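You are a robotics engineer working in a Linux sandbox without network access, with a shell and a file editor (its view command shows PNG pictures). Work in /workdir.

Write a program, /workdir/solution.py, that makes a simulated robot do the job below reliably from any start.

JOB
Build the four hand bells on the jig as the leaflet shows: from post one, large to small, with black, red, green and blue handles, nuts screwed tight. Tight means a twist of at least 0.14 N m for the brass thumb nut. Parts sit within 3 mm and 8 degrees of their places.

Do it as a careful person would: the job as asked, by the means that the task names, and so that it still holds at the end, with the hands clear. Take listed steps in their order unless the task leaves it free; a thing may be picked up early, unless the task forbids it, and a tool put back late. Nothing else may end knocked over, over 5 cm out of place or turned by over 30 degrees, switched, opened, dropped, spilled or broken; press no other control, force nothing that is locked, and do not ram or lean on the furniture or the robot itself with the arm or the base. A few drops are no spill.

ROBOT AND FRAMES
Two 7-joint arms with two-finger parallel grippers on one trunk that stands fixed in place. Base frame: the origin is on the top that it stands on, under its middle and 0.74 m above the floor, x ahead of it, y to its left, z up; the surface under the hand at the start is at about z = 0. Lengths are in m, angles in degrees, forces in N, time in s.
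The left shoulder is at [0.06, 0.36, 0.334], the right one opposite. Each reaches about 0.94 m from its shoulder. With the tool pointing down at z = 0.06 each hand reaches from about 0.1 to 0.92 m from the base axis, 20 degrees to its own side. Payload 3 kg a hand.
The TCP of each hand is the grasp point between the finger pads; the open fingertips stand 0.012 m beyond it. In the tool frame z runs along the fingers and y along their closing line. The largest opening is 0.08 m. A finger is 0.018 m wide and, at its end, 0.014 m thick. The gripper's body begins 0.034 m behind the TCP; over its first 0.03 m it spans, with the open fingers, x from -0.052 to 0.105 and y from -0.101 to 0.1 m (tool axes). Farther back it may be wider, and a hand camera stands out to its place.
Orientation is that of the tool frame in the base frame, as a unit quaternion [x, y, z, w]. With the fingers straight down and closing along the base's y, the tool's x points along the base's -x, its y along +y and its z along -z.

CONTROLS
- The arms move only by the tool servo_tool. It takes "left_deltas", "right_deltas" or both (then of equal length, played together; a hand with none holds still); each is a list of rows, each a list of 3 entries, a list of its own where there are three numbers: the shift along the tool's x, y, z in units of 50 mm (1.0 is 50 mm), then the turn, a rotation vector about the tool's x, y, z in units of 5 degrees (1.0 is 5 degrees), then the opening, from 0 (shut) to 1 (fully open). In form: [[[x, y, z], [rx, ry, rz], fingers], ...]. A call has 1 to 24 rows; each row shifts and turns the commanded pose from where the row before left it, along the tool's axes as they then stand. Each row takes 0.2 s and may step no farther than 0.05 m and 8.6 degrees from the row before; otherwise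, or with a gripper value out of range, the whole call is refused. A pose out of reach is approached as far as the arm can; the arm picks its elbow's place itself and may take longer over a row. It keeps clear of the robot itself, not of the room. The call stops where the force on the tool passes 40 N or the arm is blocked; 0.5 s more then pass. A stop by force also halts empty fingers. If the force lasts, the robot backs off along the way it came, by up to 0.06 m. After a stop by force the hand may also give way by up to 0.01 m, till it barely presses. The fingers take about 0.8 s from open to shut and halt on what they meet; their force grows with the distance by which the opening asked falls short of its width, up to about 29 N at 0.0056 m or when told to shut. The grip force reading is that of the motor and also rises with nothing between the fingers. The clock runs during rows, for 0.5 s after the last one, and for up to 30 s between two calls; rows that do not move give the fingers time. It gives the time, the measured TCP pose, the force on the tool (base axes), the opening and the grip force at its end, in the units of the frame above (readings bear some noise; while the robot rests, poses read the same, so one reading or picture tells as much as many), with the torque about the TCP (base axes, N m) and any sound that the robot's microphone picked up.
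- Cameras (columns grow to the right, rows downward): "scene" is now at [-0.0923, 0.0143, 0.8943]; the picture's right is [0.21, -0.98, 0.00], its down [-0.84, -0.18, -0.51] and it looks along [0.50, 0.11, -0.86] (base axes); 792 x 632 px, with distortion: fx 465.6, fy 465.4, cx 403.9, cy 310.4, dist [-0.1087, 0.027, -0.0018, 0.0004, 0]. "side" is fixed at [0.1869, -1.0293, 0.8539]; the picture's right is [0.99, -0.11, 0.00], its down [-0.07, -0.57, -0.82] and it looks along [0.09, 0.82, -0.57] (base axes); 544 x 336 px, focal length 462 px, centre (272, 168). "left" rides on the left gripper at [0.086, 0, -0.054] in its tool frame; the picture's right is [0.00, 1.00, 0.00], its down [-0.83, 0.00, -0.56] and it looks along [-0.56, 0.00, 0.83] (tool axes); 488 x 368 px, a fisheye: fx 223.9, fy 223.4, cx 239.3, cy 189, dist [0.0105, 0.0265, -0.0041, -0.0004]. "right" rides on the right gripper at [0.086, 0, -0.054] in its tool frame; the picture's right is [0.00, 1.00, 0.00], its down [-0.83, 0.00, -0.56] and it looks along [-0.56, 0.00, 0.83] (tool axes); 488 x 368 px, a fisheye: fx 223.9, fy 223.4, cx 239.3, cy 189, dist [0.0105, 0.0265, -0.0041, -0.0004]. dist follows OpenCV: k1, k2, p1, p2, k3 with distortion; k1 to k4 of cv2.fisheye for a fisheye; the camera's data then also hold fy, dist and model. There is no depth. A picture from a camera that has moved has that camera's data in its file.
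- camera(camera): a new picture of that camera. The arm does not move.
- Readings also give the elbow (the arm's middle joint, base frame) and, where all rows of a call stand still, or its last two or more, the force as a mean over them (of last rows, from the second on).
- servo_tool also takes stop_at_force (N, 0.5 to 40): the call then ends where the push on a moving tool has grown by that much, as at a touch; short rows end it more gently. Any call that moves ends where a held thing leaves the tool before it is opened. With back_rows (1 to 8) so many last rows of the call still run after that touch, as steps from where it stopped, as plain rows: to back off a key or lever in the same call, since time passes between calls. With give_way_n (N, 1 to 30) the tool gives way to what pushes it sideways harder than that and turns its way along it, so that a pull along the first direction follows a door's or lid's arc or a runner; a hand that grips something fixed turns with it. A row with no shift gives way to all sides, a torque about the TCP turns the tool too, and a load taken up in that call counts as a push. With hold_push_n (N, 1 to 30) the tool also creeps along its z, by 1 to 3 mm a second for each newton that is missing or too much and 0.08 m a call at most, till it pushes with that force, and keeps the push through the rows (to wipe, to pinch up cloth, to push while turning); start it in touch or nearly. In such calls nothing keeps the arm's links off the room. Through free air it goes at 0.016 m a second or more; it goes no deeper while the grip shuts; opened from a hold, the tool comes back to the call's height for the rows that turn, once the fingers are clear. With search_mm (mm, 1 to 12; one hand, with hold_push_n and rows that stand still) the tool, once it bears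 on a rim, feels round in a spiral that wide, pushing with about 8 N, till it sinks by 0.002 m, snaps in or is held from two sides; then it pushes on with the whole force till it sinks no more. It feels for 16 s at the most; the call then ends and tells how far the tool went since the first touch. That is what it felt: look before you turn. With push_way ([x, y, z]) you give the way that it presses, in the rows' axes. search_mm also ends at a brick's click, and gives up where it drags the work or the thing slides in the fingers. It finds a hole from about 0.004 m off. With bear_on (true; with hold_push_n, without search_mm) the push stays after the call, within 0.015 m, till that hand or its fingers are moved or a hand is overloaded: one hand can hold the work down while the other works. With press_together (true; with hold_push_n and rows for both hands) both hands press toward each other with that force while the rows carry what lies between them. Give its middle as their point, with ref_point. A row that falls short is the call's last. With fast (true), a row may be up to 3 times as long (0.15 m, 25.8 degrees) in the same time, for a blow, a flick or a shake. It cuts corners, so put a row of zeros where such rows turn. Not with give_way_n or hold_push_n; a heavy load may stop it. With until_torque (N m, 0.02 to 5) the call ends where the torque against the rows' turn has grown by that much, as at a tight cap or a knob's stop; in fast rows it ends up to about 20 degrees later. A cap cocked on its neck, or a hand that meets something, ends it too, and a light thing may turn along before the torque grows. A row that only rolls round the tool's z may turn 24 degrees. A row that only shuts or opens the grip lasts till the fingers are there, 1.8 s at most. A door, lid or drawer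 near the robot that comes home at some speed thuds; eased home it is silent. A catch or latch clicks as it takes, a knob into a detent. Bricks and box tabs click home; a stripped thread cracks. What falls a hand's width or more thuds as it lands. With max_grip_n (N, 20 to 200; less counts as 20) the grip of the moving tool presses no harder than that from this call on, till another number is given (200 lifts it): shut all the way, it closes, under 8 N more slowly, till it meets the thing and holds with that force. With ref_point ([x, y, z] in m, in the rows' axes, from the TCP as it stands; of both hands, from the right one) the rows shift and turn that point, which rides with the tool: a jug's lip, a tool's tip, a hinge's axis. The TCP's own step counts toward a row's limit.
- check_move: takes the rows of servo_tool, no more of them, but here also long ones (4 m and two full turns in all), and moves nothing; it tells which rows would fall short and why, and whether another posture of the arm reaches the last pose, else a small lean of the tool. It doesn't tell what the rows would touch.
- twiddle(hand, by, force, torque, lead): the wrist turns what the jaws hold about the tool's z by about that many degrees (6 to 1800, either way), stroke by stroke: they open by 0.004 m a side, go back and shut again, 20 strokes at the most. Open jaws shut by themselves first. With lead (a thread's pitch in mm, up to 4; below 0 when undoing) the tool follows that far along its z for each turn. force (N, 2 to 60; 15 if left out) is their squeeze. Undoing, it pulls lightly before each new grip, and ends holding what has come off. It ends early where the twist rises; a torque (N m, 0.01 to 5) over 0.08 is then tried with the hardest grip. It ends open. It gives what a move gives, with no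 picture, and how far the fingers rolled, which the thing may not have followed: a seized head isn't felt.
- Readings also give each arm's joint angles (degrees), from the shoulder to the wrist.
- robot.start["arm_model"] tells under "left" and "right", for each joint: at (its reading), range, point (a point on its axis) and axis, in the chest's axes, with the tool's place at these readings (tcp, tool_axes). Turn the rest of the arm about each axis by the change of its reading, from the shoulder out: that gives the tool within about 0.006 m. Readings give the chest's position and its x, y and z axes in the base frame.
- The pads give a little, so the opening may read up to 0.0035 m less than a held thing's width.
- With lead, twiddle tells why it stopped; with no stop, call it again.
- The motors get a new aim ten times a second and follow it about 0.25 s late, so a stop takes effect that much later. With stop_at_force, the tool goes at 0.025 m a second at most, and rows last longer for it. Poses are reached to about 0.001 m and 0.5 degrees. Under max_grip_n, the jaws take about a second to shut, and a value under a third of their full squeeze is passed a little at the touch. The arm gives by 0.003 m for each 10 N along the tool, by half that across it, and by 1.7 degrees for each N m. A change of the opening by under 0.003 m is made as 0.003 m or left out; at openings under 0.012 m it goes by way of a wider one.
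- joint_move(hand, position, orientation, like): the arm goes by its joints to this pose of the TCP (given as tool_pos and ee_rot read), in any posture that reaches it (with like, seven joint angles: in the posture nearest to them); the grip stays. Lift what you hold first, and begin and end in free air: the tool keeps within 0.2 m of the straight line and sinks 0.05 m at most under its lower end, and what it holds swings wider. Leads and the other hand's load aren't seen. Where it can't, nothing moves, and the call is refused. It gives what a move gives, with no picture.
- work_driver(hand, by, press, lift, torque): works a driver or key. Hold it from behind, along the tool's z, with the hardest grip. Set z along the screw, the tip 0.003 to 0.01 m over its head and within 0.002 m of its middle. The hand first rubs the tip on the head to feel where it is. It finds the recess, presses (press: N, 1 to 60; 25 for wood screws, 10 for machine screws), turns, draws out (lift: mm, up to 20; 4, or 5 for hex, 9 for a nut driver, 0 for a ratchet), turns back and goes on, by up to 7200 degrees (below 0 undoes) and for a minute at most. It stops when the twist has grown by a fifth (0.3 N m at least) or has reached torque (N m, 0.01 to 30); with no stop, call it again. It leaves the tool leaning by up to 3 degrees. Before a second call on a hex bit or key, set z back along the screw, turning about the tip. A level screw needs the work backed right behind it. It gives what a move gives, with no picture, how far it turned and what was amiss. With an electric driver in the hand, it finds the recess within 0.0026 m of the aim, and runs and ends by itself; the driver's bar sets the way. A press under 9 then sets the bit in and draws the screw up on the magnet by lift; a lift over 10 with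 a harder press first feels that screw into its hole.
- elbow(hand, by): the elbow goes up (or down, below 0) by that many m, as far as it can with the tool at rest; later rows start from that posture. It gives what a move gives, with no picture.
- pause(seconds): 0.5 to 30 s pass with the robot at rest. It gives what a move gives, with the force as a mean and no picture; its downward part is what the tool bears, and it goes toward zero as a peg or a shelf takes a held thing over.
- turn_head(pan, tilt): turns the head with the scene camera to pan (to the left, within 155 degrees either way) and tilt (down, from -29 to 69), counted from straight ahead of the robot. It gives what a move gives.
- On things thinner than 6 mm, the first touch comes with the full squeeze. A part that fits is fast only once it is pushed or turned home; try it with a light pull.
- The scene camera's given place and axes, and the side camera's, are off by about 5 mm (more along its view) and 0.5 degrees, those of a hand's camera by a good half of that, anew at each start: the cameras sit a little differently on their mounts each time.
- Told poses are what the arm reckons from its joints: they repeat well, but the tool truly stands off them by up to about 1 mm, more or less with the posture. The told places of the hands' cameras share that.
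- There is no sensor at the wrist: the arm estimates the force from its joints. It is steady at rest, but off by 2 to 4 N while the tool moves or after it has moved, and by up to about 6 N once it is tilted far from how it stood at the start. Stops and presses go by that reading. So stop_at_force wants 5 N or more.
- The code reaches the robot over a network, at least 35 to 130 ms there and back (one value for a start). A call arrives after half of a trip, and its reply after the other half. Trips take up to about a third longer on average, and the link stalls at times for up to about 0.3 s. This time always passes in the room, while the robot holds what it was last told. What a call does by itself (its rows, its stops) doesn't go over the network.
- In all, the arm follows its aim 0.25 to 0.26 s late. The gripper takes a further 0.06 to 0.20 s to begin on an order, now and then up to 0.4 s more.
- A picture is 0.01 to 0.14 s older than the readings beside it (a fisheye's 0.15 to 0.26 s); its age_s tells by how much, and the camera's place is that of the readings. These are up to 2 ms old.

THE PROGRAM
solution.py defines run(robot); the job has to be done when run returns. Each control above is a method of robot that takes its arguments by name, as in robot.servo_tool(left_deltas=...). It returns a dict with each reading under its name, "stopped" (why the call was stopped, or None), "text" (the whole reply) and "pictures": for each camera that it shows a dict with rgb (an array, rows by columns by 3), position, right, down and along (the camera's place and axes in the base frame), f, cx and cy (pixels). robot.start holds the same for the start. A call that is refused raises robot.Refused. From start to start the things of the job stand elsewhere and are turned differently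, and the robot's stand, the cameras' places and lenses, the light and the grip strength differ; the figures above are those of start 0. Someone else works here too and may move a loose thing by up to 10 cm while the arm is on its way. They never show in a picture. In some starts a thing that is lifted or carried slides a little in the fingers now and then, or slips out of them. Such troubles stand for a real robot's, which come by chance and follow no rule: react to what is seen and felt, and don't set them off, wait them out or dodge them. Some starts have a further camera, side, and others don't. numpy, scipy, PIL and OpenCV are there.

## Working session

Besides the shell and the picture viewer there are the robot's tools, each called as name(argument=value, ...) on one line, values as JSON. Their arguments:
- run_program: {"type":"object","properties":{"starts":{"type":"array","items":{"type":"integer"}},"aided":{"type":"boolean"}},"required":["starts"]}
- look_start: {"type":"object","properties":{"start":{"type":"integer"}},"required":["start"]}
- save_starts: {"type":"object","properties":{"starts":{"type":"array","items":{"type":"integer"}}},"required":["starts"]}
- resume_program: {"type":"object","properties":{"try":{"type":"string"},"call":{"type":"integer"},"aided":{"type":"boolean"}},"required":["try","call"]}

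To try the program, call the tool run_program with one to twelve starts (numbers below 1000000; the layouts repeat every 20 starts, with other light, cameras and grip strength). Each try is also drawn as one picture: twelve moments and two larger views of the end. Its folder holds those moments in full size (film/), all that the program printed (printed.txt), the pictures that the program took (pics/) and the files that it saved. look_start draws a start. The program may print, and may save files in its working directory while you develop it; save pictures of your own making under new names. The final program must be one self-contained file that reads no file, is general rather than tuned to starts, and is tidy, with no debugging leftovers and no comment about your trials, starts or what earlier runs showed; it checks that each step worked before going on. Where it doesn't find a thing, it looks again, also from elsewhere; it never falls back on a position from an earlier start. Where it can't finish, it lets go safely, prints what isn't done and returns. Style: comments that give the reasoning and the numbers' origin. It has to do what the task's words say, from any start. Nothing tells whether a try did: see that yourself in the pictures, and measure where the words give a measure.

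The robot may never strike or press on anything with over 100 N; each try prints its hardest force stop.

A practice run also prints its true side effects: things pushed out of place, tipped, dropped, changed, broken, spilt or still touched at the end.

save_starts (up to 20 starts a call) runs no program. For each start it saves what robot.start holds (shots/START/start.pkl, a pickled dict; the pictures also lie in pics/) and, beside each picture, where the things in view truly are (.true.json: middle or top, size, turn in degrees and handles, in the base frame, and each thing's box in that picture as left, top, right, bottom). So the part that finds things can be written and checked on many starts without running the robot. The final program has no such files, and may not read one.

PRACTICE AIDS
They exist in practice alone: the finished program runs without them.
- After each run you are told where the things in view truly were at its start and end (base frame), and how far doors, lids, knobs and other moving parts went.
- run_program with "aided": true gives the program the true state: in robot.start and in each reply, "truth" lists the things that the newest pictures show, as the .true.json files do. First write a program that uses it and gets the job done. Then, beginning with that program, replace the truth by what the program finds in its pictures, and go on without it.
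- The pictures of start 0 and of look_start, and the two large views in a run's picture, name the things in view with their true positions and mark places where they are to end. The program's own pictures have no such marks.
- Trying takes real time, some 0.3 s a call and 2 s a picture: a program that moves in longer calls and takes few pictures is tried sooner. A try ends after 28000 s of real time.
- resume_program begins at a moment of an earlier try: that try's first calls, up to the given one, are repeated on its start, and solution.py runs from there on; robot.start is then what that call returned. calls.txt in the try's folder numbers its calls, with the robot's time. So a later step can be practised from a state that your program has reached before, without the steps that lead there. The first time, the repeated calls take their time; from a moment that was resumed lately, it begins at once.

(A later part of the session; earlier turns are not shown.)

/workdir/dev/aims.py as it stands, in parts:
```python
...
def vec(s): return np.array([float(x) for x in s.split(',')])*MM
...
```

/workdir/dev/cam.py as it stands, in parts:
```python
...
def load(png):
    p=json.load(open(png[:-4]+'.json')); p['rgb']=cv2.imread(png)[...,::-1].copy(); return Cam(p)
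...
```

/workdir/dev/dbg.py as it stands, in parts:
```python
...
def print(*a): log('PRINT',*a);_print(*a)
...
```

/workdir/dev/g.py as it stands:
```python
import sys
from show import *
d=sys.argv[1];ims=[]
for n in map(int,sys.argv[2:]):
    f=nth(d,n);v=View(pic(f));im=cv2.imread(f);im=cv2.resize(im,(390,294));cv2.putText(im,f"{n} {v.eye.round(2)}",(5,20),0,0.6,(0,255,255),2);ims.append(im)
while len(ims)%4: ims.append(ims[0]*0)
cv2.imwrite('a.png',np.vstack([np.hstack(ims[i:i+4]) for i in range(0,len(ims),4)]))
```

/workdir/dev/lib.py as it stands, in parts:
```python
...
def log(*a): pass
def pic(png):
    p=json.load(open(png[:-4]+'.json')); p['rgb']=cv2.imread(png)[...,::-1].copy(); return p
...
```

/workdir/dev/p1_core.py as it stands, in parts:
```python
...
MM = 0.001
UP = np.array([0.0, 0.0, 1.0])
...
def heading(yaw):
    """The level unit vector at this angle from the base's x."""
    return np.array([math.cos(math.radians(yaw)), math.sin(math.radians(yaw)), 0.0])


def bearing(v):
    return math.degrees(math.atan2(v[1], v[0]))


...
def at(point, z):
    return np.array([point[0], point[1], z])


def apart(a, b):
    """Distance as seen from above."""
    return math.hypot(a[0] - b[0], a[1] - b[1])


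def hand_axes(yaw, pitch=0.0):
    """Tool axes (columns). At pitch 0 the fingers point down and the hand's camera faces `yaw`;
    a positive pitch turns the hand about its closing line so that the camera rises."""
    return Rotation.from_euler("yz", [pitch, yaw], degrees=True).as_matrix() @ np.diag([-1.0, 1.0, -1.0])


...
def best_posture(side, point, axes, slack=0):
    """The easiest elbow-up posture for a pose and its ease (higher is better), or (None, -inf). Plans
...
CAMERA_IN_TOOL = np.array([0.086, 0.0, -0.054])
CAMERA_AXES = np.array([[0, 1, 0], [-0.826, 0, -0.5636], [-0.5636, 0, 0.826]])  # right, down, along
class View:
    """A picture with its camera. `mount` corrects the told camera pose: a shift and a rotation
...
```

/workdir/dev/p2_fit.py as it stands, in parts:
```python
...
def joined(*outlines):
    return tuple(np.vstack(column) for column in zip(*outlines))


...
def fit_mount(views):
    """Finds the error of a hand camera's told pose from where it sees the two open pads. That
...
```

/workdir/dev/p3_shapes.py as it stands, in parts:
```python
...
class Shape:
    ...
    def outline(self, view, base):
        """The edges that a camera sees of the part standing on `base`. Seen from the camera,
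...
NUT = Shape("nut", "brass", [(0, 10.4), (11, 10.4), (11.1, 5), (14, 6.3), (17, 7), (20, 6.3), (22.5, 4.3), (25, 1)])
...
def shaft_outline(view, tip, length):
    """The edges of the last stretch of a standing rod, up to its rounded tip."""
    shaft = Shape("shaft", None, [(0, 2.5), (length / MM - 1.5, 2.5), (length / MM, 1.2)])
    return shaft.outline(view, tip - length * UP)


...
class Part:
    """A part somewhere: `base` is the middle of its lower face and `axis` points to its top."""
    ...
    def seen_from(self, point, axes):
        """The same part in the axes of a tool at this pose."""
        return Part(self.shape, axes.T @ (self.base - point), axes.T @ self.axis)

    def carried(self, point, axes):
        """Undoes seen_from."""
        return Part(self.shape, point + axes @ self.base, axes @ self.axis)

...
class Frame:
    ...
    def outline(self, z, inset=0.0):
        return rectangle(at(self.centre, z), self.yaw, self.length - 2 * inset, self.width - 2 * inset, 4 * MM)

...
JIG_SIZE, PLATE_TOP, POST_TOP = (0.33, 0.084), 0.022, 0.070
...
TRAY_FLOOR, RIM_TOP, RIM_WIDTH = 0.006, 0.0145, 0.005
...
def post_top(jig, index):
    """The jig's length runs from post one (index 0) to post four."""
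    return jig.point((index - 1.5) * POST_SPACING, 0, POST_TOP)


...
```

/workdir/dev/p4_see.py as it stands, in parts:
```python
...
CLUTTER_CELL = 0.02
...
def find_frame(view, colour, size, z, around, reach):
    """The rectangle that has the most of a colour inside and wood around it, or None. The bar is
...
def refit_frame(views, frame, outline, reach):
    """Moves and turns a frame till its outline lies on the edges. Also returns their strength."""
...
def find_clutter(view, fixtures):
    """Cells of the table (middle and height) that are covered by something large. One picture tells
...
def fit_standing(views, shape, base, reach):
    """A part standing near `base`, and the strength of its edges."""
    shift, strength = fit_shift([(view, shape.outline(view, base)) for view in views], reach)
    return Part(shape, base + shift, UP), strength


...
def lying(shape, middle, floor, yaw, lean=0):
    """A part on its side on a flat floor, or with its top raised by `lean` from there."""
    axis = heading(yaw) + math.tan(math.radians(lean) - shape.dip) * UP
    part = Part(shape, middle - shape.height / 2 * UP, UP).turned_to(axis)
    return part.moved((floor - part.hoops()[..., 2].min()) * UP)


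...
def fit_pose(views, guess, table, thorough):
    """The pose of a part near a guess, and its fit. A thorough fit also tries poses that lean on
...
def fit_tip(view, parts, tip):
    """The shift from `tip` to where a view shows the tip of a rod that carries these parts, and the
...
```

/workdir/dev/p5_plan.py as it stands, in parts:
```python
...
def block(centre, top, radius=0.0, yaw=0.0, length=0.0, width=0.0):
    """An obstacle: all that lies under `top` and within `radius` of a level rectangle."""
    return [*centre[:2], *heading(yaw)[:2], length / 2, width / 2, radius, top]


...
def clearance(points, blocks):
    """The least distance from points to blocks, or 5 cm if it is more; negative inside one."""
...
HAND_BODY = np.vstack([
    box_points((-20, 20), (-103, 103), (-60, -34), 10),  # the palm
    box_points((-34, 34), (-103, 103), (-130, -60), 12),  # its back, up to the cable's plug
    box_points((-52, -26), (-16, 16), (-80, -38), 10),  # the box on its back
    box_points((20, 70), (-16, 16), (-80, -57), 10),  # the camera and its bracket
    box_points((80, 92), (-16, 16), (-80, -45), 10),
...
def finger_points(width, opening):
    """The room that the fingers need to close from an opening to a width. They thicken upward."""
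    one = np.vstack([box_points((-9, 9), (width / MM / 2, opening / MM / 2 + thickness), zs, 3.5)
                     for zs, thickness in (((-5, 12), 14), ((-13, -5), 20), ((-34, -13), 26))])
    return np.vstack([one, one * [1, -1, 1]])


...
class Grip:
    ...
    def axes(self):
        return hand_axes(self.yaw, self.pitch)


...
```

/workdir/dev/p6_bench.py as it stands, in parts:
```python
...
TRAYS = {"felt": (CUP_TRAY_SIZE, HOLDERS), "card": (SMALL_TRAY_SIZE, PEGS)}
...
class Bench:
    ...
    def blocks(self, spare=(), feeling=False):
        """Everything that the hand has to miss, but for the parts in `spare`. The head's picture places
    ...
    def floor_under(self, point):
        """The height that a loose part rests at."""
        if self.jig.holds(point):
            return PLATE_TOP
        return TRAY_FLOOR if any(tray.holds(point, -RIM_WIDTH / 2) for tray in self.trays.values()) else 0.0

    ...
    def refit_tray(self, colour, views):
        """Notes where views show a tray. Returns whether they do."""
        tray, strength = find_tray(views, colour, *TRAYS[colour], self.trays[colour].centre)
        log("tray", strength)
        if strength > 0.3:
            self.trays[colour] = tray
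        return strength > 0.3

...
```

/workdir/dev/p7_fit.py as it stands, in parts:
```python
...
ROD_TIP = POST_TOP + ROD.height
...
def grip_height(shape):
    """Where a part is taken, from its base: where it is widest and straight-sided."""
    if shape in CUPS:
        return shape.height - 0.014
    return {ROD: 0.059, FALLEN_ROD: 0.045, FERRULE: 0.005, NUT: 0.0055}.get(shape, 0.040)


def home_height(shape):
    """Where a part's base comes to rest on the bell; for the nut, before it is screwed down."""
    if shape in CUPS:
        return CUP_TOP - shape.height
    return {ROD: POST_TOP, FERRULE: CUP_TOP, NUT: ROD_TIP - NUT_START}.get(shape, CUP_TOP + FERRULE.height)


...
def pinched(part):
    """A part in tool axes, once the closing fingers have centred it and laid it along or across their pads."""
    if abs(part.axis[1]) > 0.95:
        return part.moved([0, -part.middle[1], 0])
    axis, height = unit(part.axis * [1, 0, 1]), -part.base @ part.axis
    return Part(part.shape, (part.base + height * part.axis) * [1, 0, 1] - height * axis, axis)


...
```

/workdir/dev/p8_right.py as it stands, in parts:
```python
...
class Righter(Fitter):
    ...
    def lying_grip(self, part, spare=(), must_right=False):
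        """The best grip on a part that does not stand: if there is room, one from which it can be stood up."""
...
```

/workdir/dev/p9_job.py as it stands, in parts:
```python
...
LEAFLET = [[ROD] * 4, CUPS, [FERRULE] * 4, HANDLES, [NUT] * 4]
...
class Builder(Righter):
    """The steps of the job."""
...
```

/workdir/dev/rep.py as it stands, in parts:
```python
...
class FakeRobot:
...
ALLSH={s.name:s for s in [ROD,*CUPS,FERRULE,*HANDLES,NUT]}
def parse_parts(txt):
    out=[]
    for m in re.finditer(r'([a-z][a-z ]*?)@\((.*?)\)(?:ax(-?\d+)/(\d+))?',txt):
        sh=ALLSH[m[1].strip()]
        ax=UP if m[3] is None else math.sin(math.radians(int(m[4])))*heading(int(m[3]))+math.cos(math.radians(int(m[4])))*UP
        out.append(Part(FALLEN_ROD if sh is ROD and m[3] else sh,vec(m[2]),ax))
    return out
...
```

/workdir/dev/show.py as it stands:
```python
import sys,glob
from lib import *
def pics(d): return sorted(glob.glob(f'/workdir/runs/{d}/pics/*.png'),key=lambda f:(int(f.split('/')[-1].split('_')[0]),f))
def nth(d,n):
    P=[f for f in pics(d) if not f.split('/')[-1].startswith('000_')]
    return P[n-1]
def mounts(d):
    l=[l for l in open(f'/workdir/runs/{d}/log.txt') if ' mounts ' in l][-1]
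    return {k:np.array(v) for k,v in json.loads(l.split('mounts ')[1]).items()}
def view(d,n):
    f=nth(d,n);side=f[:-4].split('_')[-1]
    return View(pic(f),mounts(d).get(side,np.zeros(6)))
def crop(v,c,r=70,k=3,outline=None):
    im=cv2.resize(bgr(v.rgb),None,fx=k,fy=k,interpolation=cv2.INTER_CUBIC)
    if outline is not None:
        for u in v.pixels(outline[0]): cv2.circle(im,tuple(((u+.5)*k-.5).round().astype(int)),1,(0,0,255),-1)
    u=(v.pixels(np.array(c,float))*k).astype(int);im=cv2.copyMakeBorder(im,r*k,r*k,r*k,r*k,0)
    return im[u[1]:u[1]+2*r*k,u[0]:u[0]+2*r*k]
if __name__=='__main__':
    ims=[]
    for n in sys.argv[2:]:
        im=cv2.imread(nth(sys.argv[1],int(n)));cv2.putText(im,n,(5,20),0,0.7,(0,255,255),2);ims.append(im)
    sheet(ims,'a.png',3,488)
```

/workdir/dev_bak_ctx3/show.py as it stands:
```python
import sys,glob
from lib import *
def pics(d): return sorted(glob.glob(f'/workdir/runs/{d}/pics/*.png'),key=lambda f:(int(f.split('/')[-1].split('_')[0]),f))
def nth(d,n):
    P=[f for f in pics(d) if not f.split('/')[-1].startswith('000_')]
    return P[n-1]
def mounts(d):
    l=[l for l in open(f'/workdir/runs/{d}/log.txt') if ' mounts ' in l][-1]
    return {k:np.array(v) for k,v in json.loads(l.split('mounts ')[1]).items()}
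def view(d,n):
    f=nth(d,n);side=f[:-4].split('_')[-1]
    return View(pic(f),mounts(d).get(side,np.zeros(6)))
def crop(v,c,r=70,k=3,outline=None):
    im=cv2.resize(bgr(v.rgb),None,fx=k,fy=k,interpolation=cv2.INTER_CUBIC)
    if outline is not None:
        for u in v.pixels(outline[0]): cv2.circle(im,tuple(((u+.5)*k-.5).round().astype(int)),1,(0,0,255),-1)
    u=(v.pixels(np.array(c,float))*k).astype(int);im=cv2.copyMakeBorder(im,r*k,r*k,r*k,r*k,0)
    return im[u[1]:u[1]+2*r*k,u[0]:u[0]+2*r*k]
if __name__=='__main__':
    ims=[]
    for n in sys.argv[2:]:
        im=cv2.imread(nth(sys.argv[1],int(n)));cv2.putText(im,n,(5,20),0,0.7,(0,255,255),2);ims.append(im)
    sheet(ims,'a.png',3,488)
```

View /workdir/dev/a.png

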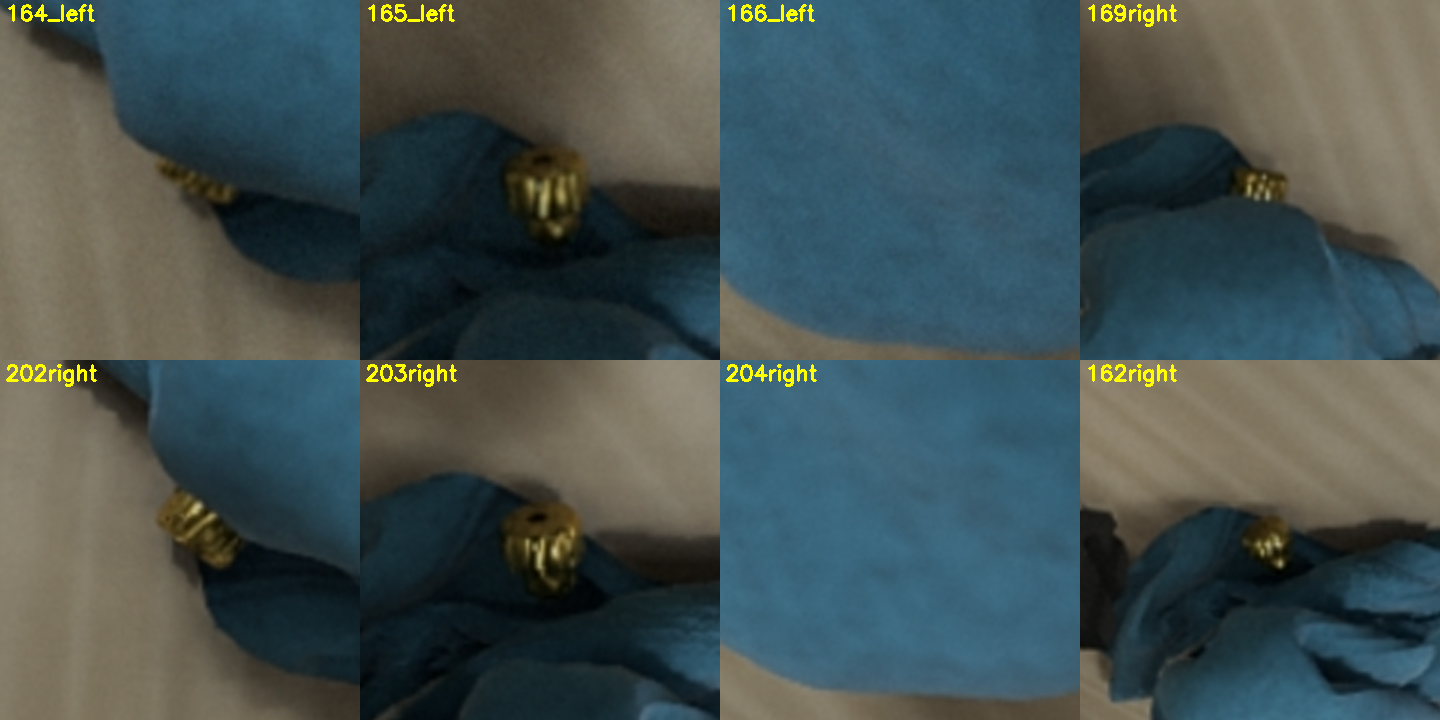

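```bash
cd /workdir/dev; grep -n "log(" p7_fit.py; python - <<'P'
import glob,re,collections
C=collections.defaultdict(list)
for f in sorted(glob.glob('/workdir/runs/0[34][0-9]_*/log.txt')):
    if int(f.split('/')[-2][:3])<32: continue
    L=open(f).read().split('\n')
    for i,l in enumerate(L):
        if 'does not show on' in l or 'does not go in' in l: print(f.split('/')[-2],l)
f='/workdir/runs/046_start76/log.txt'
print(''.join([l for l in open(f) if 'peck' in l or 'aim' in l][20:34]))
P
head -c 900 /workdir/runs/046_start76/truth.jsonl
```

```text
93:        log("hover", grip)
108:        log("gap", part, gap, grip)
171:        log("aim", index, expected, shift, strength)
196:            log("peck", forward, sideways, twist, (arm.reached - entry), arm.reading("finger_gap"))
206:        log("down", arm.reached - pose.point)
215:        log("pose", pose)
037_start30 c670 p99 PRINT Setback: the green handle does not show on post 3
037_start30 c793 p116 PRINT Setback: the green handle does not show on post 3
040_start38 c97 p7 PRINT Setback: the ferrule does not go in place
040_start38 c152 p8 PRINT Setback: the ferrule does not go in place
040_start38 c202 p9 PRINT Setback: the ferrule does not go in place
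c378 p65 aim 2 (188.6,132.3,147.0) (3.1,1.6,0.0) 0.4513
c382 p65 peck 0 0 0 (-0.2,0.9,0.5) 0.0185
c386 p65 peck 1.4000 0 0 (0.8,2.0,0.4) 0.0185
c389 p65 peck -1.4000 0 0 (-1.0,-0.5,0.2) 0.0184
c393 p65 peck 0.6000 1.3000 0 (0.1,1.8,0.0) 0.0176
c397 p65 peck -0.6000 -1.3000 0 (0.6,-1.7,0.1) 0.0176
c401 p65 peck -0.6000 1.3000 0 (-1.2,0.6,-7.9) 0.0176
c445 p73 aim 3 (139.4,193.0,147.0) (-0.6,1.7,0.0) 0.5619
c448 p73 peck 0 0 0 (0.3,-0.3,-9.7) 0.0185
c473 p78 aim 0 (290.1,12.5,147.0) (-1.0,2.9,0.0) 0.5842
c477 p78 peck 0 0 0 (-0.0,-0.7,-9.0) 0.0220
c514 p86 aim 1 (238.0,71.3,147.0) (0.5,1.7,0.0) 0.6217
c517 p86 peck 0 0 0 (0.3,0.4,-9.3) 0.0218
c565 p94 aim 2 (188.6,132.3,147.0) (0.3,-0.3,0.0) 0.4818

[1, [{"name": "hand bell jig", "centre": [0.214, 0.103, 0.035], "size": [0.33, 0.084, 0.07], "yaw": 130.0, "tilt": 0, "foot_top_z": [0.0, 0.07]}, {"name": "clapper rod", "centre": [0.43, 0.47, 0.078], "size": [0.021, 0.021, 0.09], "yaw": -90.0, "tilt": 0, "foot_top_z": [0.033, 0.123]}, {"name": "bell cup", "centre": [0.35, 0.32, 0.031], "size": [0.058, 0.06, 0.049], "yaw": -109.0, "tilt": 0, "foot_top_z": [0.006, 0.055]}, {"name": "copper ferrule", "centre": [0.301, -0.14, 0.011], "size": [0.018, 0.018, 0.01], "yaw": 127.0, "tilt": 0, "foot_top_z": [0.006, 0.016]}, {"name": "black bell handle", "centre": [0.421, -0.181, 0.032], "size": [0.02, 0.02, 0.052], "yaw": -24.0, "tilt": 0, "foot_top_z": [0.006, 0.058]}, {"name": "clapper rod", "centre": [0.43, 0.42, 0.078], "size": [0.021, 0.021, 0.09], "yaw": -90.0, "tilt": 0, "foot_top_z": [0.033, 0.123]}, {"name": "bell cup", "centre": [0.238,
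```

```bash
cd /workdir/dev; cat > pk.py <<'P'
import glob,re,collections,json,numpy as np
from aims import vec
C=collections.defaultdict(list)
for f in sorted(glob.glob('/workdir/runs/0[34][0-9]_*/log.txt')):
    d=f.split('/')[-2]
    if int(d[:3])<32: continue
    try: T={json.loads(l)[0]:json.loads(l)[1] for l in open(f.replace('log.txt','truth.jsonl'))}
    except: T={}
    name=None;cur=None
    for l in open(f):
        if m:=re.match(r'c\d+ p\d+ gap ([a-z ]+)@.*<(.) .* y(-?\d+) p(-?\d+)',l): name=m[1].split()[-1];side=m[2];pitch=int(m[4])
        if m:=re.match(r'c\d+ p(\d+) pose <. .*? y(-?\d+)',l): yaw=int(m[2])
        if m:=re.match(r'c(\d+) p(\d+) aim (\d) \((.*?)\) \((.*?)\) (.*)',l):
            cur=dict(d=d,p=int(m[2]),n=0,pitch=pitch,yaw=yaw,tip=vec(m[4])+vec(m[5]),T=T.get(int(m[2])),last=None,s=float(m[6]));C[name].append(cur)
        if (m:=re.match(r'c\d+ p\d+ peck (\S+) (\S+)',l)) and cur: cur['n']+=1;cur['last']=(m[1],m[2])
for k,v in C.items():
    print(k,len(v),sorted(collections.Counter(x['n'] for x in v).items()))
for k in ('handle','nut'):
  for x in C[k]:
    if x['n']>=4:
        held=[t for t in (x['T'] or []) if k in t['name'] and t['centre'][2]>0.155]
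        print(k,x['d'],x['p'],'n',x['n'],'pitch',x['pitch'],'yaw',x['yaw'],x['last'],'s',x['s'],[(t['centre'],t['tilt']) for t in held])
for k in ('handle','nut','ferrule','cup'):
    print(k,'tilts',sorted(collections.Counter(t['tilt'] for x in C[k] for t in (x['T'] or []) if k in t['name'] and t['centre'][2]>0.155).items()))
P
python pk.py
```

```text
rod 108 [(1, 104), (2, 2), (3, 1), (8, 1)]
cup 107 [(1, 107)]
ferrule 111 [(0, 1), (1, 86), (2, 9), (3, 8), (6, 1), (7, 1), (8, 1), (10, 1), (14, 3)]
handle 111 [(1, 99), (2, 11), (3, 1)]
nut 103 [(1, 79), (2, 16), (3, 3), (4, 3), (5, 1), (7, 1)]
nut 034_start22 101 n 7 pitch 15 yaw 0 ('0.6000', '-1.3000') s 0.4749 []
nut 034_start33 105 n 4 pitch -15 yaw 150 ('0.6000', '1.3000') s 0.5565 []
nut 034_start33 116 n 4 pitch -15 yaw 120 ('0.6000', '1.3000') s 0.4785 []
nut 038_start35 122 n 5 pitch 15 yaw 15 ('-0.6000', '-1.3000') s 0.4935 []
nut 042_start56 115 n 4 pitch -15 yaw 45 ('0.6000', '1.3000') s 0.4882 []
handle tilts [(0, 82), (1, 3)]
nut tilts []
ferrule tilts [(0, 86), (1, 16), (2, 3), (3, 2), (88, 1), (89, 2), (90, 1)]
cup tilts [(0, 56), (1, 35), (2, 8), (3, 6), (5, 1), (6, 1)]
```

```bash
cd /workdir/dev; cat > chk.py <<'P'
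from show import *
def mount_of(d,side):
    vs=[View(pic(nth(d,n))) for n in range(2,10) if side in nth(d,n)]
    return fit_mount(vs[:4])[0]
def tool(v):
    t=View(v.picture);ax=t.axes.T@CAMERA_AXES
    return t.eye-ax@CAMERA_IN_TOOL,ax
if __name__=='__main__':
  ims=[]
  for d,n,xy,i,k in (('047_start111',110,(0.295,0.073),3,3),('047_start111',95,(0.295,0.307),0,3),('048_start110',94,(0.242,0.054),2,3),('048_start110',95,(0.242,0.054),2,3),('048_start110',96,(0.242,0.054),2,3),('048_start110',136,(0.242,0.054),2,4),('048_start110',148,(0.242,0.054),2,4),('048_start110',149,(0.242,0.054),2,4)):
    v=View(pic(nth(d,n)),mount_of(d,'right'));p,ax=tool(v)
    bell=[Part(s[i],at(xy,home_height(s[i])),UP) for s in LEAFLET[:k]]
    tip=at(xy,ROD_TIP);sh,s=fit_tip(v,bell,tip)
    shape=LEAFLET[k][i]
    yaw=bearing(-ax[:,0]) ;pitch=math.degrees(math.asin(-ax[2,0]*-1)) 
    base=p-grip_height(shape)*UP
    held,hs=fit_standing([v],shape,base,5*MM)
    f=lambda e:np.round([e@heading(yaw)*1e3,e@heading(yaw+90)*1e3],1)
    print(d,n,'yaw',round(yaw),'pitch',round(pitch),'tip shift',f(sh),round(s,2),'held shift',f(held.base-base),round(hs,2),'tcp',p.round(4))
    out=joined(shaft_outline(v,tip+sh,0.01),shape.outline(v,base))
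    ims.append(cv2.resize(crop(v,(tip+base)/2,75,4,out),(380,380)))
  cv2.imwrite('a.png',np.vstack([np.hstack(ims[i:i+4]) for i in range(0,len(ims),4)]))
P
python chk.py
```

```text
047_start111 110 yaw -30 pitch 15 tip shift [-1.2 -0.2] 0.45 held shift [-6.7  0.5] 0.54 tcp [0.31 0.06 0.2 ]
047_start111 95 yaw 135 pitch 0 tip shift [1.3 0.3] 0.6 held shift [0.7 0. ] 0.7 tcp [0.28 0.32 0.2 ]
048_start110 94 yaw 75 pitch 15 tip shift [-3.2 -0.9] 0.53 held shift [ 0.4 -0.2] 0.73 tcp [0.25 0.07 0.2 ]
048_start110 95 yaw -30 pitch 15 tip shift [-0.8  0.7] 0.44 held shift [0.4 0. ] 0.75 tcp [0.26 0.04 0.2 ]
048_start110 96 yaw 30 pitch 15 tip shift [-2.6  0.1] 0.55 held shift [-1.3 -0.1] 0.69 tcp [0.26 0.07 0.2 ]
048_start110 136 yaw 15 pitch 30 tip shift [-3.4 -2.8] 0.39 held shift [-2.8  0. ] 0.59 tcp [0.26 0.06 0.18]
048_start110 148 yaw -150 pitch 15 tip shift [4.5 1.2] 0.32 held shift [ 3.4 -0.8] 0.44 tcp [0.23 0.04 0.18]
048_start110 149 yaw 0 pitch 15 tip shift [-2.1 -1.7] 0.5 held shift [-5.1  0.2] 0.54 tcp [0.27 0.05 0.18]
```

View /workdir/dev/a.png

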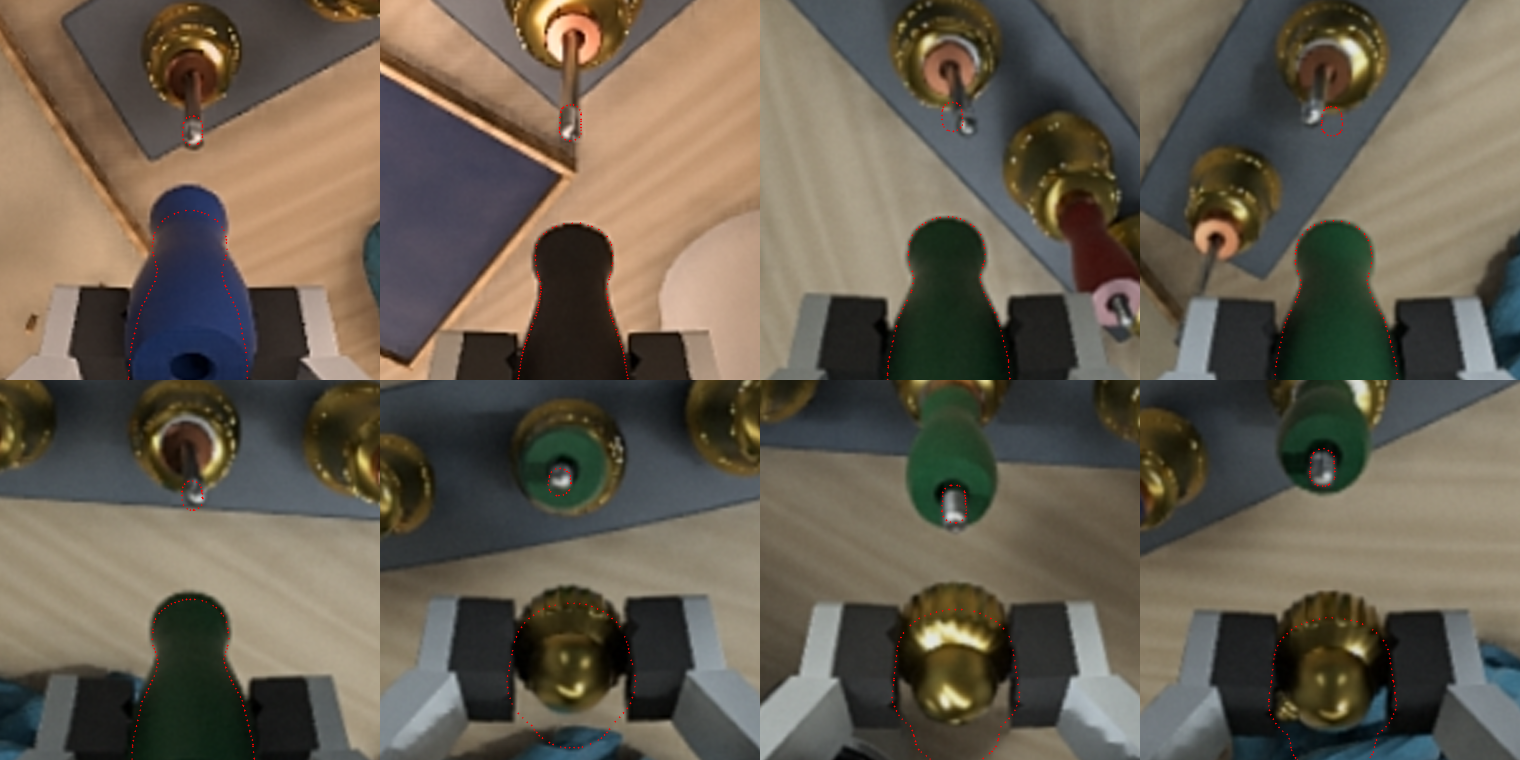

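```bash
cd /workdir/dev; cat > heldset.py <<'P'
from show import *
import re,json,pickle
from aims import vec
from rep import ALLSH,parse_parts
from chk import tool
S=[]
for f in sorted(glob.glob('/workdir/runs/0[234][0-9]_*/log.txt')):
    d=f.split('/')[-2]
    if int(d[:3])<28: continue
    try: T={json.loads(l)[0]:json.loads(l)[1] for l in open(f.replace('log.txt','truth.jsonl'))};M=mounts(d)
    except: continue
    P=[p for p in pics(d) if not p.split('/')[-1].startswith('000_')]
    held=cur=None
    for l in open(f):
        if m:=re.match(r'c\d+ p\d+ gap (.*?\))(ax\S+)? (\S+) <(.) \((.*?)\) y(-?\d+) p(-?\d+)',l):
            part=parse_parts(m[1]+(m[2] or ''))[0];held=pinched(part.seen_from(vec(m[5]),hand_axes(int(m[6]),int(m[7]))));first=True;pitch=int(m[7])
        if (m:=re.match(r'c(\d+) p(\d+) aim (\d)',l)) and held:
            n=int(m[2]);fn=P[n-1];side=fn[:-4].split('_')[-1]
            v=View(pic(fn),M[side]);p,ax=tool(v)
            exp=held.carried(p,ax)
            key=held.shape.name.split()[-1]
            t=[t for t in T.get(n,[]) if key in t['name'] and apart(t['centre'],exp.base)<0.015 and t['centre'][2]>exp.base[2]-0.03]
            t=max(t,key=lambda t:t['centre'][2]) if t else None
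            cur=dict(d=d,n=n,fn=fn,mount=M[side],shape=held.shape.name,base=exp.base,yaw=bearing(-ax[:,0]),pitch=pitch,first=first,true=t,pecks=0,tcp=p);S.append(cur);first=False
        if ' peck ' in l and cur: cur['pecks']+=1
pickle.dump(S,open('held.pkl','wb'))
print(len(S))
import collections
E=collections.defaultdict(list)
for s in S:
    if not s['true']: continue
    sh=ALLSH[s['shape']];c=np.array(s['true']['centre']);c[2]=s['true']['foot_top_z'][1]-sh.height
    e=c-s['base'];e=np.array([e@heading(s['yaw']),e@heading(s['yaw']+90),e[2]])*1e3
    E[s['shape'].split()[-1]].append(e)
    if abs(e[2])>2.5 or abs(e[0])>2.5: print(s['d'],s['n'],s['shape'],s['pitch'],s['first'],e.round(1),s['true']['tilt'],'pecks',s['pecks'])
for k,e in E.items(): print(k,len(e),np.median(e,0).round(2),np.std(e,0).round(2))
P
python heldset.py
```

```text
Traceback (most recent call last):
  File "/workdir/dev/heldset.py", line 18, in <module>
    n=int(m[2]);fn=P[n-1];side=fn[:-4].split('_')[-1]
                   ~^^^^^
IndexError: list index out of range
```

```bash
cd /workdir/dev; sed -i 's/    held=cur=None/    held=cur=None\n    if len(P)<max(T): print("skip",d,len(P),max(T));continue/' heldset.py; python heldset.py
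```

```text
skip 028_start0 0 343
skip 029_start13 0 210
skip 029_start14 0 206
skip 029_start7 0 181
skip 032_start13 0 145
skip 032_start14 0 143
skip 032_start7 0 183
skip 034_start21 0 140
skip 034_start22 0 125
skip 034_start33 0 149
skip 034_start34 0 137
skip 035_start23 0 137
skip 035_start24 0 143
skip 035_start25 0 165
skip 035_start26 0 152
skip 035_start28 0 147
290
037_start29 25 rod 0 True [-0.4 -0.2  2.5] 0 pecks 1
037_start29 50 smallest cup 30 True [-0.2  0.1 -3.2] 0 pecks 1
037_start30 40 large cup 45 True [-0.2 -0.4 -3.3] 1 pecks 1
037_start31 30 rod 0 True [ 3.8 -0.5  2.9] 0 pecks 1
037_start31 50 smallest cup 45 True [ 3.3 -0.6  0.7] 2 pecks 1
037_start32 30 rod 0 True [3.2 0.2 2. ] 0 pecks 1
038_start35 43 large cup 30 True [-0.1  0.4 -2.5] 1 pecks 1
038_start35 53 smallest cup -15 True [-3.2  1.4 -1.9] 2 pecks 1
038_start35 68 ferrule 15 True [-4.  -0.4  0.6] 0 pecks 8
038_start38 35 largest cup 15 True [-1.  -0.1  2.6] 0 pecks 1
042_start50 40 large cup 45 True [ -0.3  -0.1 -10.2] 1 pecks 1
042_start56 55 ferrule 15 True [-1.6  0.5 -5. ] 2 pecks 1
046_start53 30 rod 0 True [2.6 0.3 1.9] 0 pecks 1
046_start53 65 ferrule 15 True [2.7 0.2 0. ] 0 pecks 1
046_start53 70 ferrule 15 True [2.8 1.2 0.5] 0 pecks 1
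046_start53 86 red handle 0 True [ 3.7 -0.7  0.1] 0 pecks 3
046_start53 91 green handle 0 True [ 3.6 -0.2  1.1] 0 pecks 1
rod 60 [0.86 0.03 1.51] [0.93 0.38 0.63]
cup 59 [0.26 0.03 1.17] [1.05 0.47 1.97]
ferrule 58 [-0.23  0.06 -0.18] [1.26 0.83 0.98]
handle 44 [-0.17 -0.13 -0.36] [1.31 0.76 0.72]
```

```bash
cd /workdir/dev; python - <<'P'
from show import *
for d,lo in (('048_start115',150),('047_start125',135)):
    calls=[int(l.split()[0]) for l in open(f'/workdir/runs/{d}/calls.txt') if 'camera' in l]
    P=[p for p in pics(d) if not p.split('/')[-1].startswith('000_')]
    print(d,len(P))
    print(' '.join(f"{n}:{calls[n-1]}{P[n-1].split('_')[-1][0]}{tuple((np.array(json.load(open(P[n-1][:-3]+'json'))['position'])*100).round().astype(int).tolist())}".replace(' ','') for n in range(lo,len(P)+1)))
P
```

```text
048_start115 195
150:1025r(31,-19,28) 151:1029r(32,-23,19) 152:1042l(36,-30,17) 153:1046l(28,-16,17) 154:1070r(34,-26,28) 155:1074r(30,-19,28) 156:1078r(34,-31,19) 157:1091l(35,-39,17) 158:1096l(32,-23,16) 159:1115r(34,-26,28) 160:1119r(30,-19,28) 161:1123r(33,-31,19) 162:1137l(35,-39,17) 163:1142l(32,-23,17) 164:1161r(34,-26,28) 165:1165r(30,-19,28) 166:1169r(34,-31,19) 167:1183l(35,-39,17) 168:1188l(32,-23,17) 169:1207r(34,-26,28) 170:1211r(30,-19,28) 171:1215r(34,-31,19) 172:1229l(35,-39,17) 173:1234l(33,-23,17) 174:1255r(34,-26,28) 175:1259r(30,-19,28) 176:1263r(34,-31,19) 177:1276l(37,-38,17) 178:1280l(31,-24,17) 179:1305r(34,-26,28) 180:1309r(30,-19,28) 181:1313r(32,-22,19) 182:1327l(34,-30,17) 183:1332l(30,-14,17) 184:1359r(34,-25,28) 185:1363r(30,-18,28) 186:1367r(28,-24,18) 187:1376r(34,-26,28) 188:1380r(30,-18,28) 189:1384r(30,-24,19) 190:1397l(33,-31,17) 191:1401l(26,-17,17) 192:1405l(28,-25,18) 193:1414l(19,22,27) 194:1421l(20,22,32) 195:1434r(17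,14,28)
047_start125 160
135:848r(35,-15,28) 136:852r(30,-9,28) 137:856r(34,-27,18) 138:870l(37,-34,16) 139:875l(32,-19,16) 140:895r(35,-15,28) 141:899r(30,-9,28) 142:903r(34,-27,18) 143:917l(37,-34,16) 144:922l(32,-19,16) 145:942r(35,-15,28) 146:946r(30,-9,28) 147:950r(34,-27,18) 148:964l(37,-34,16) 149:969l(32,-19,16) 150:995r(35,-15,28) 151:999r(30,-9,28) 152:1003r(33,-12,19) 153:1007r(38,-18,17) 154:1011r(27,-6,17) 155:1028r(35,-15,28) 156:1032r(30,-9,28) 157:1036r(25,-11,14) 158:1044r(23,7,23) 159:1051r(21,7,28) 160:1055r(25,0,28)
```

```bash
cd /workdir/dev; python g.py 048_start115 151 156 161 166 171 176 181 189; cp a.png b1.png; python g.py 047_start125 137 142 147 152; python -c "
import cv2,numpy as np
cv2.imwrite('a.png',np.vstack([cv2.imread('b1.png'),cv2.imread('a.png')]))"
```

```text
(no output)
```

View /workdir/dev/a.png

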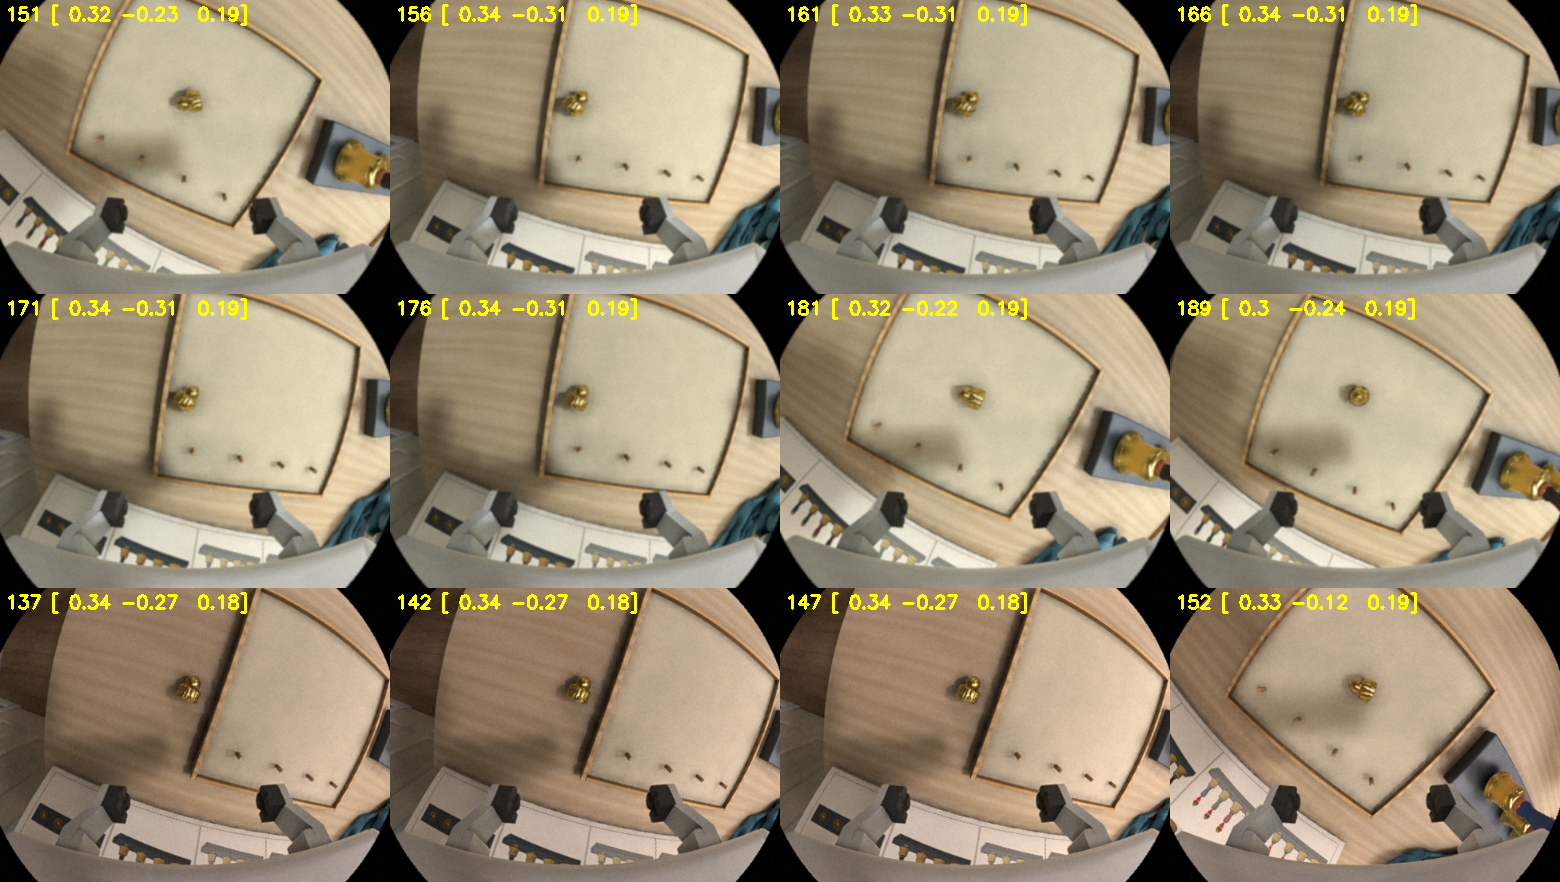

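```bash
cd /workdir/dev; cat > off.py <<'P'
from rep import *
from chk import mount_of
def bench(d,nbell=4):
    b=Builder(FakeRobot())
    v=View(pic(nth(d,1)));mid=np.array([0.35,0.1,0])
    b.jig=find_frame(v,'jig',JIG_SIZE,PLATE_TOP,mid,0.6)
    b.trays={c:find_frame(v,c,s,TRAY_FLOOR,mid,0.6) for c,(s,_) in TRAYS.items()}
    b.clutter=find_clutter(v,[b.jig,*b.trays.values()])
    for s in b.arms: b.arms[s].mount=mount_of(d,s)
    b.V=lambda n:View(pic(nth(d,n)),b.arms[nth(d,n)[:-4].split('_')[-1]].mount)
    b.refit_tray('felt',[b.V(4),b.V(5)]);b.refit_tray('card',[b.V(8),b.V(9)])
    b.jig=refit_frame([b.V(10),b.V(11)],b.jig,jig_outline,0.018)[0]
    return b
def fg(g): return f"<{g.side} {np.round(g.point*1e3,1)} y{g.yaw%360:.0f} p{g.pitch} o{(g.opening-g.width)*1e3:.0f} m{g.merit:.0f} r{g.rights}>"
if __name__=='__main__':
  for d,ns,guess in (('047_start125',(137,142,147),(0.34,-0.27)),('048_start115',(156,161,166,171,176),(0.337,-0.31))):
    b=bench(d);b.arms['right'].parked=True
    for i in range(4): b.bells[i]=[Part(s[i],at(post_top(b.jig,i),home_height(s[i])),UP) for s in LEAFLET[:4]]
    for n in ns:
        b.refit_tray('card',[b.V(n-2),b.V(n-1)])
        part,fit=fit_pose([b.V(n+k) for k in range(3)],lying(NUT,at(guess,0),b.floor_under(at(guess,0)),180),b,True)
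        g=b.lying_grip(part)
        body=g.point+HAND_BODY@g.axes.T
        cl=np.array([block(c,c[2],CLUTTER_CELL/2) for c in b.clutter])
        fing=g.point+finger_points(g.width,g.opening)@g.axes.T
        print(d,n,np.round(part.middle*1e3,1),round(bearing(part.axis)),round(part.tilt),round(fit,2),fg(g),'clutter',round(clearance(body,cl)*1e3),'body z',round(body[:,2].min()*1e3),'fingers',round(clearance(fing,b.blocks([part],True))*1e3,1),round(fing[:,2].min()*1e3,1),'body',round(clearance(body,b.blocks([part],True))*1e3,1), best_posture(g.side,g.point,g.axes))
        b.failed_grips.append(g)
P
python off.py; sed -n 873,897p /workdir/runs/047_start125/calls.txt | tr '\n' ';'
```

```text
047_start125 137 [ 344.  -267.    10.4] 172 90 0.54 <left [ 348.7 -267.7   16. ] y352 p-22 o7 m193 rTrue> clutter 50 body z 23 fingers 0.2 1.5 body 8.8 (array([ 83.16,  50.5 , -17.66,  98.57, -15.94,  23.5 ,  79.  ]), np.float64(33.99101845548251))
047_start125 142 [ 344.  -267.    10.4] 172 90 0.53 <left [ 348.7 -267.7   16. ] y352 p-22 o7 m133 rTrue> clutter 50 body z 23 fingers 0.2 1.5 body 8.8 (array([ 83.16,  50.5 , -17.66,  98.57, -15.94,  23.5 ,  79.  ]), np.float64(33.99101845548251))
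047_start125 147 [ 344.  -267.    10.4] 172 90 0.54 <left [ 344.  -267.    13.5] y262 p0 o16 m73 rFalse> clutter 42 body z 48 fingers 13.5 1.5 body 33.0 (array([ 65.18,  50.77,   0.51,  90.79,  -0.63,  38.45, -32.  ]), np.float64(39.80931194471826))
048_start115 156 [ 336.  -310.    16.3] 150 90 0.52 <left [ 336.9 -310.5   22.3] y150 p45 o7 m199 rTrue> clutter 50 body z 12 fingers 0.1 7.5 body 12.9 (array([ 89.66,  55.71, -26.85,  92.94, -74.35,  11.37, -59.  ]), np.float64(25.853804473717936))
048_start115 161 [ 336.5 -310.5   16.3] 148 90 0.51 <left [ 334.8 -309.4   22.3] y148 p45 o8 m131 rTrue> clutter 50 body z 12 fingers 1.0 7.5 body 14.7 (array([ 93.24,  57.19, -31.83,  93.53, -72.71,   6.98, -59.  ]), np.float64(24.75602782116318))
048_start115 166 [ 337.  -311.    16.3] 148 90 0.52 <left [ 337.  -311.    19.5] y238 p0 o11 m62 rFalse> clutter 49 body z 54 fingers 4.3 7.5 body 32.5 (array([ 65.75,  56.34,   2.34,  78.85,  -2.76,  44.87, -53.  ]), np.float64(39.139085267924344))
048_start115 171 [ 339.5 -312.5   16.3] 148 90 0.51 <left [ 341.8 -313.2   19.5] y268 p0 o19 m23 rFalse> clutter 45 body z 54 fingers 9.7 7.5 body 32.5 (array([ 65.54,  57.06,   2.27,  77.45,  -2.67,  45.54, -23.  ]), np.float64(39.16660503521608))
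048_start115 176 [ 340.  -309.5   16.4] 162 90 0.52 <left [ 342.1 -307.1   19.5] y297 p0 o13 m-1 rFalse> clutter 48 body z 54 fingers 4.2 7.5 body 32.5 (array([67.58, 56.  , -0.65, 79.45,  0.77, 44.55,  4.  ]), np.float64(39.76062911249799))
873 1960.8 s joint_move;874 1962.3 s servo_tool;875 1962.8 s camera;876 1969.2 s servo_tool;877 1971.9 s joint_move;878 1973.4 s servo_tool;879 1974.6 s servo_tool;880 1975.4 s servo_tool;881 1978.8 s servo_tool;882 1980.9 s servo_tool;883 1983.3 s joint_move;884 1984.6 s joint_move;885 1986.0 s joint_move;886 1987.6 s joint_move;887 1990.7 s joint_move;888 1992.6 s joint_move;889 1993.4 s servo_tool;890 1995.9 s joint_move;891 1997.8 s joint_move;892 2000.4 s joint_move;893 2002.5 s joint_move;894 2003.5 s servo_tool;895 2004.0 s camera;896 2005.7 s servo_tool;897 2007.8 s joint_move;
```

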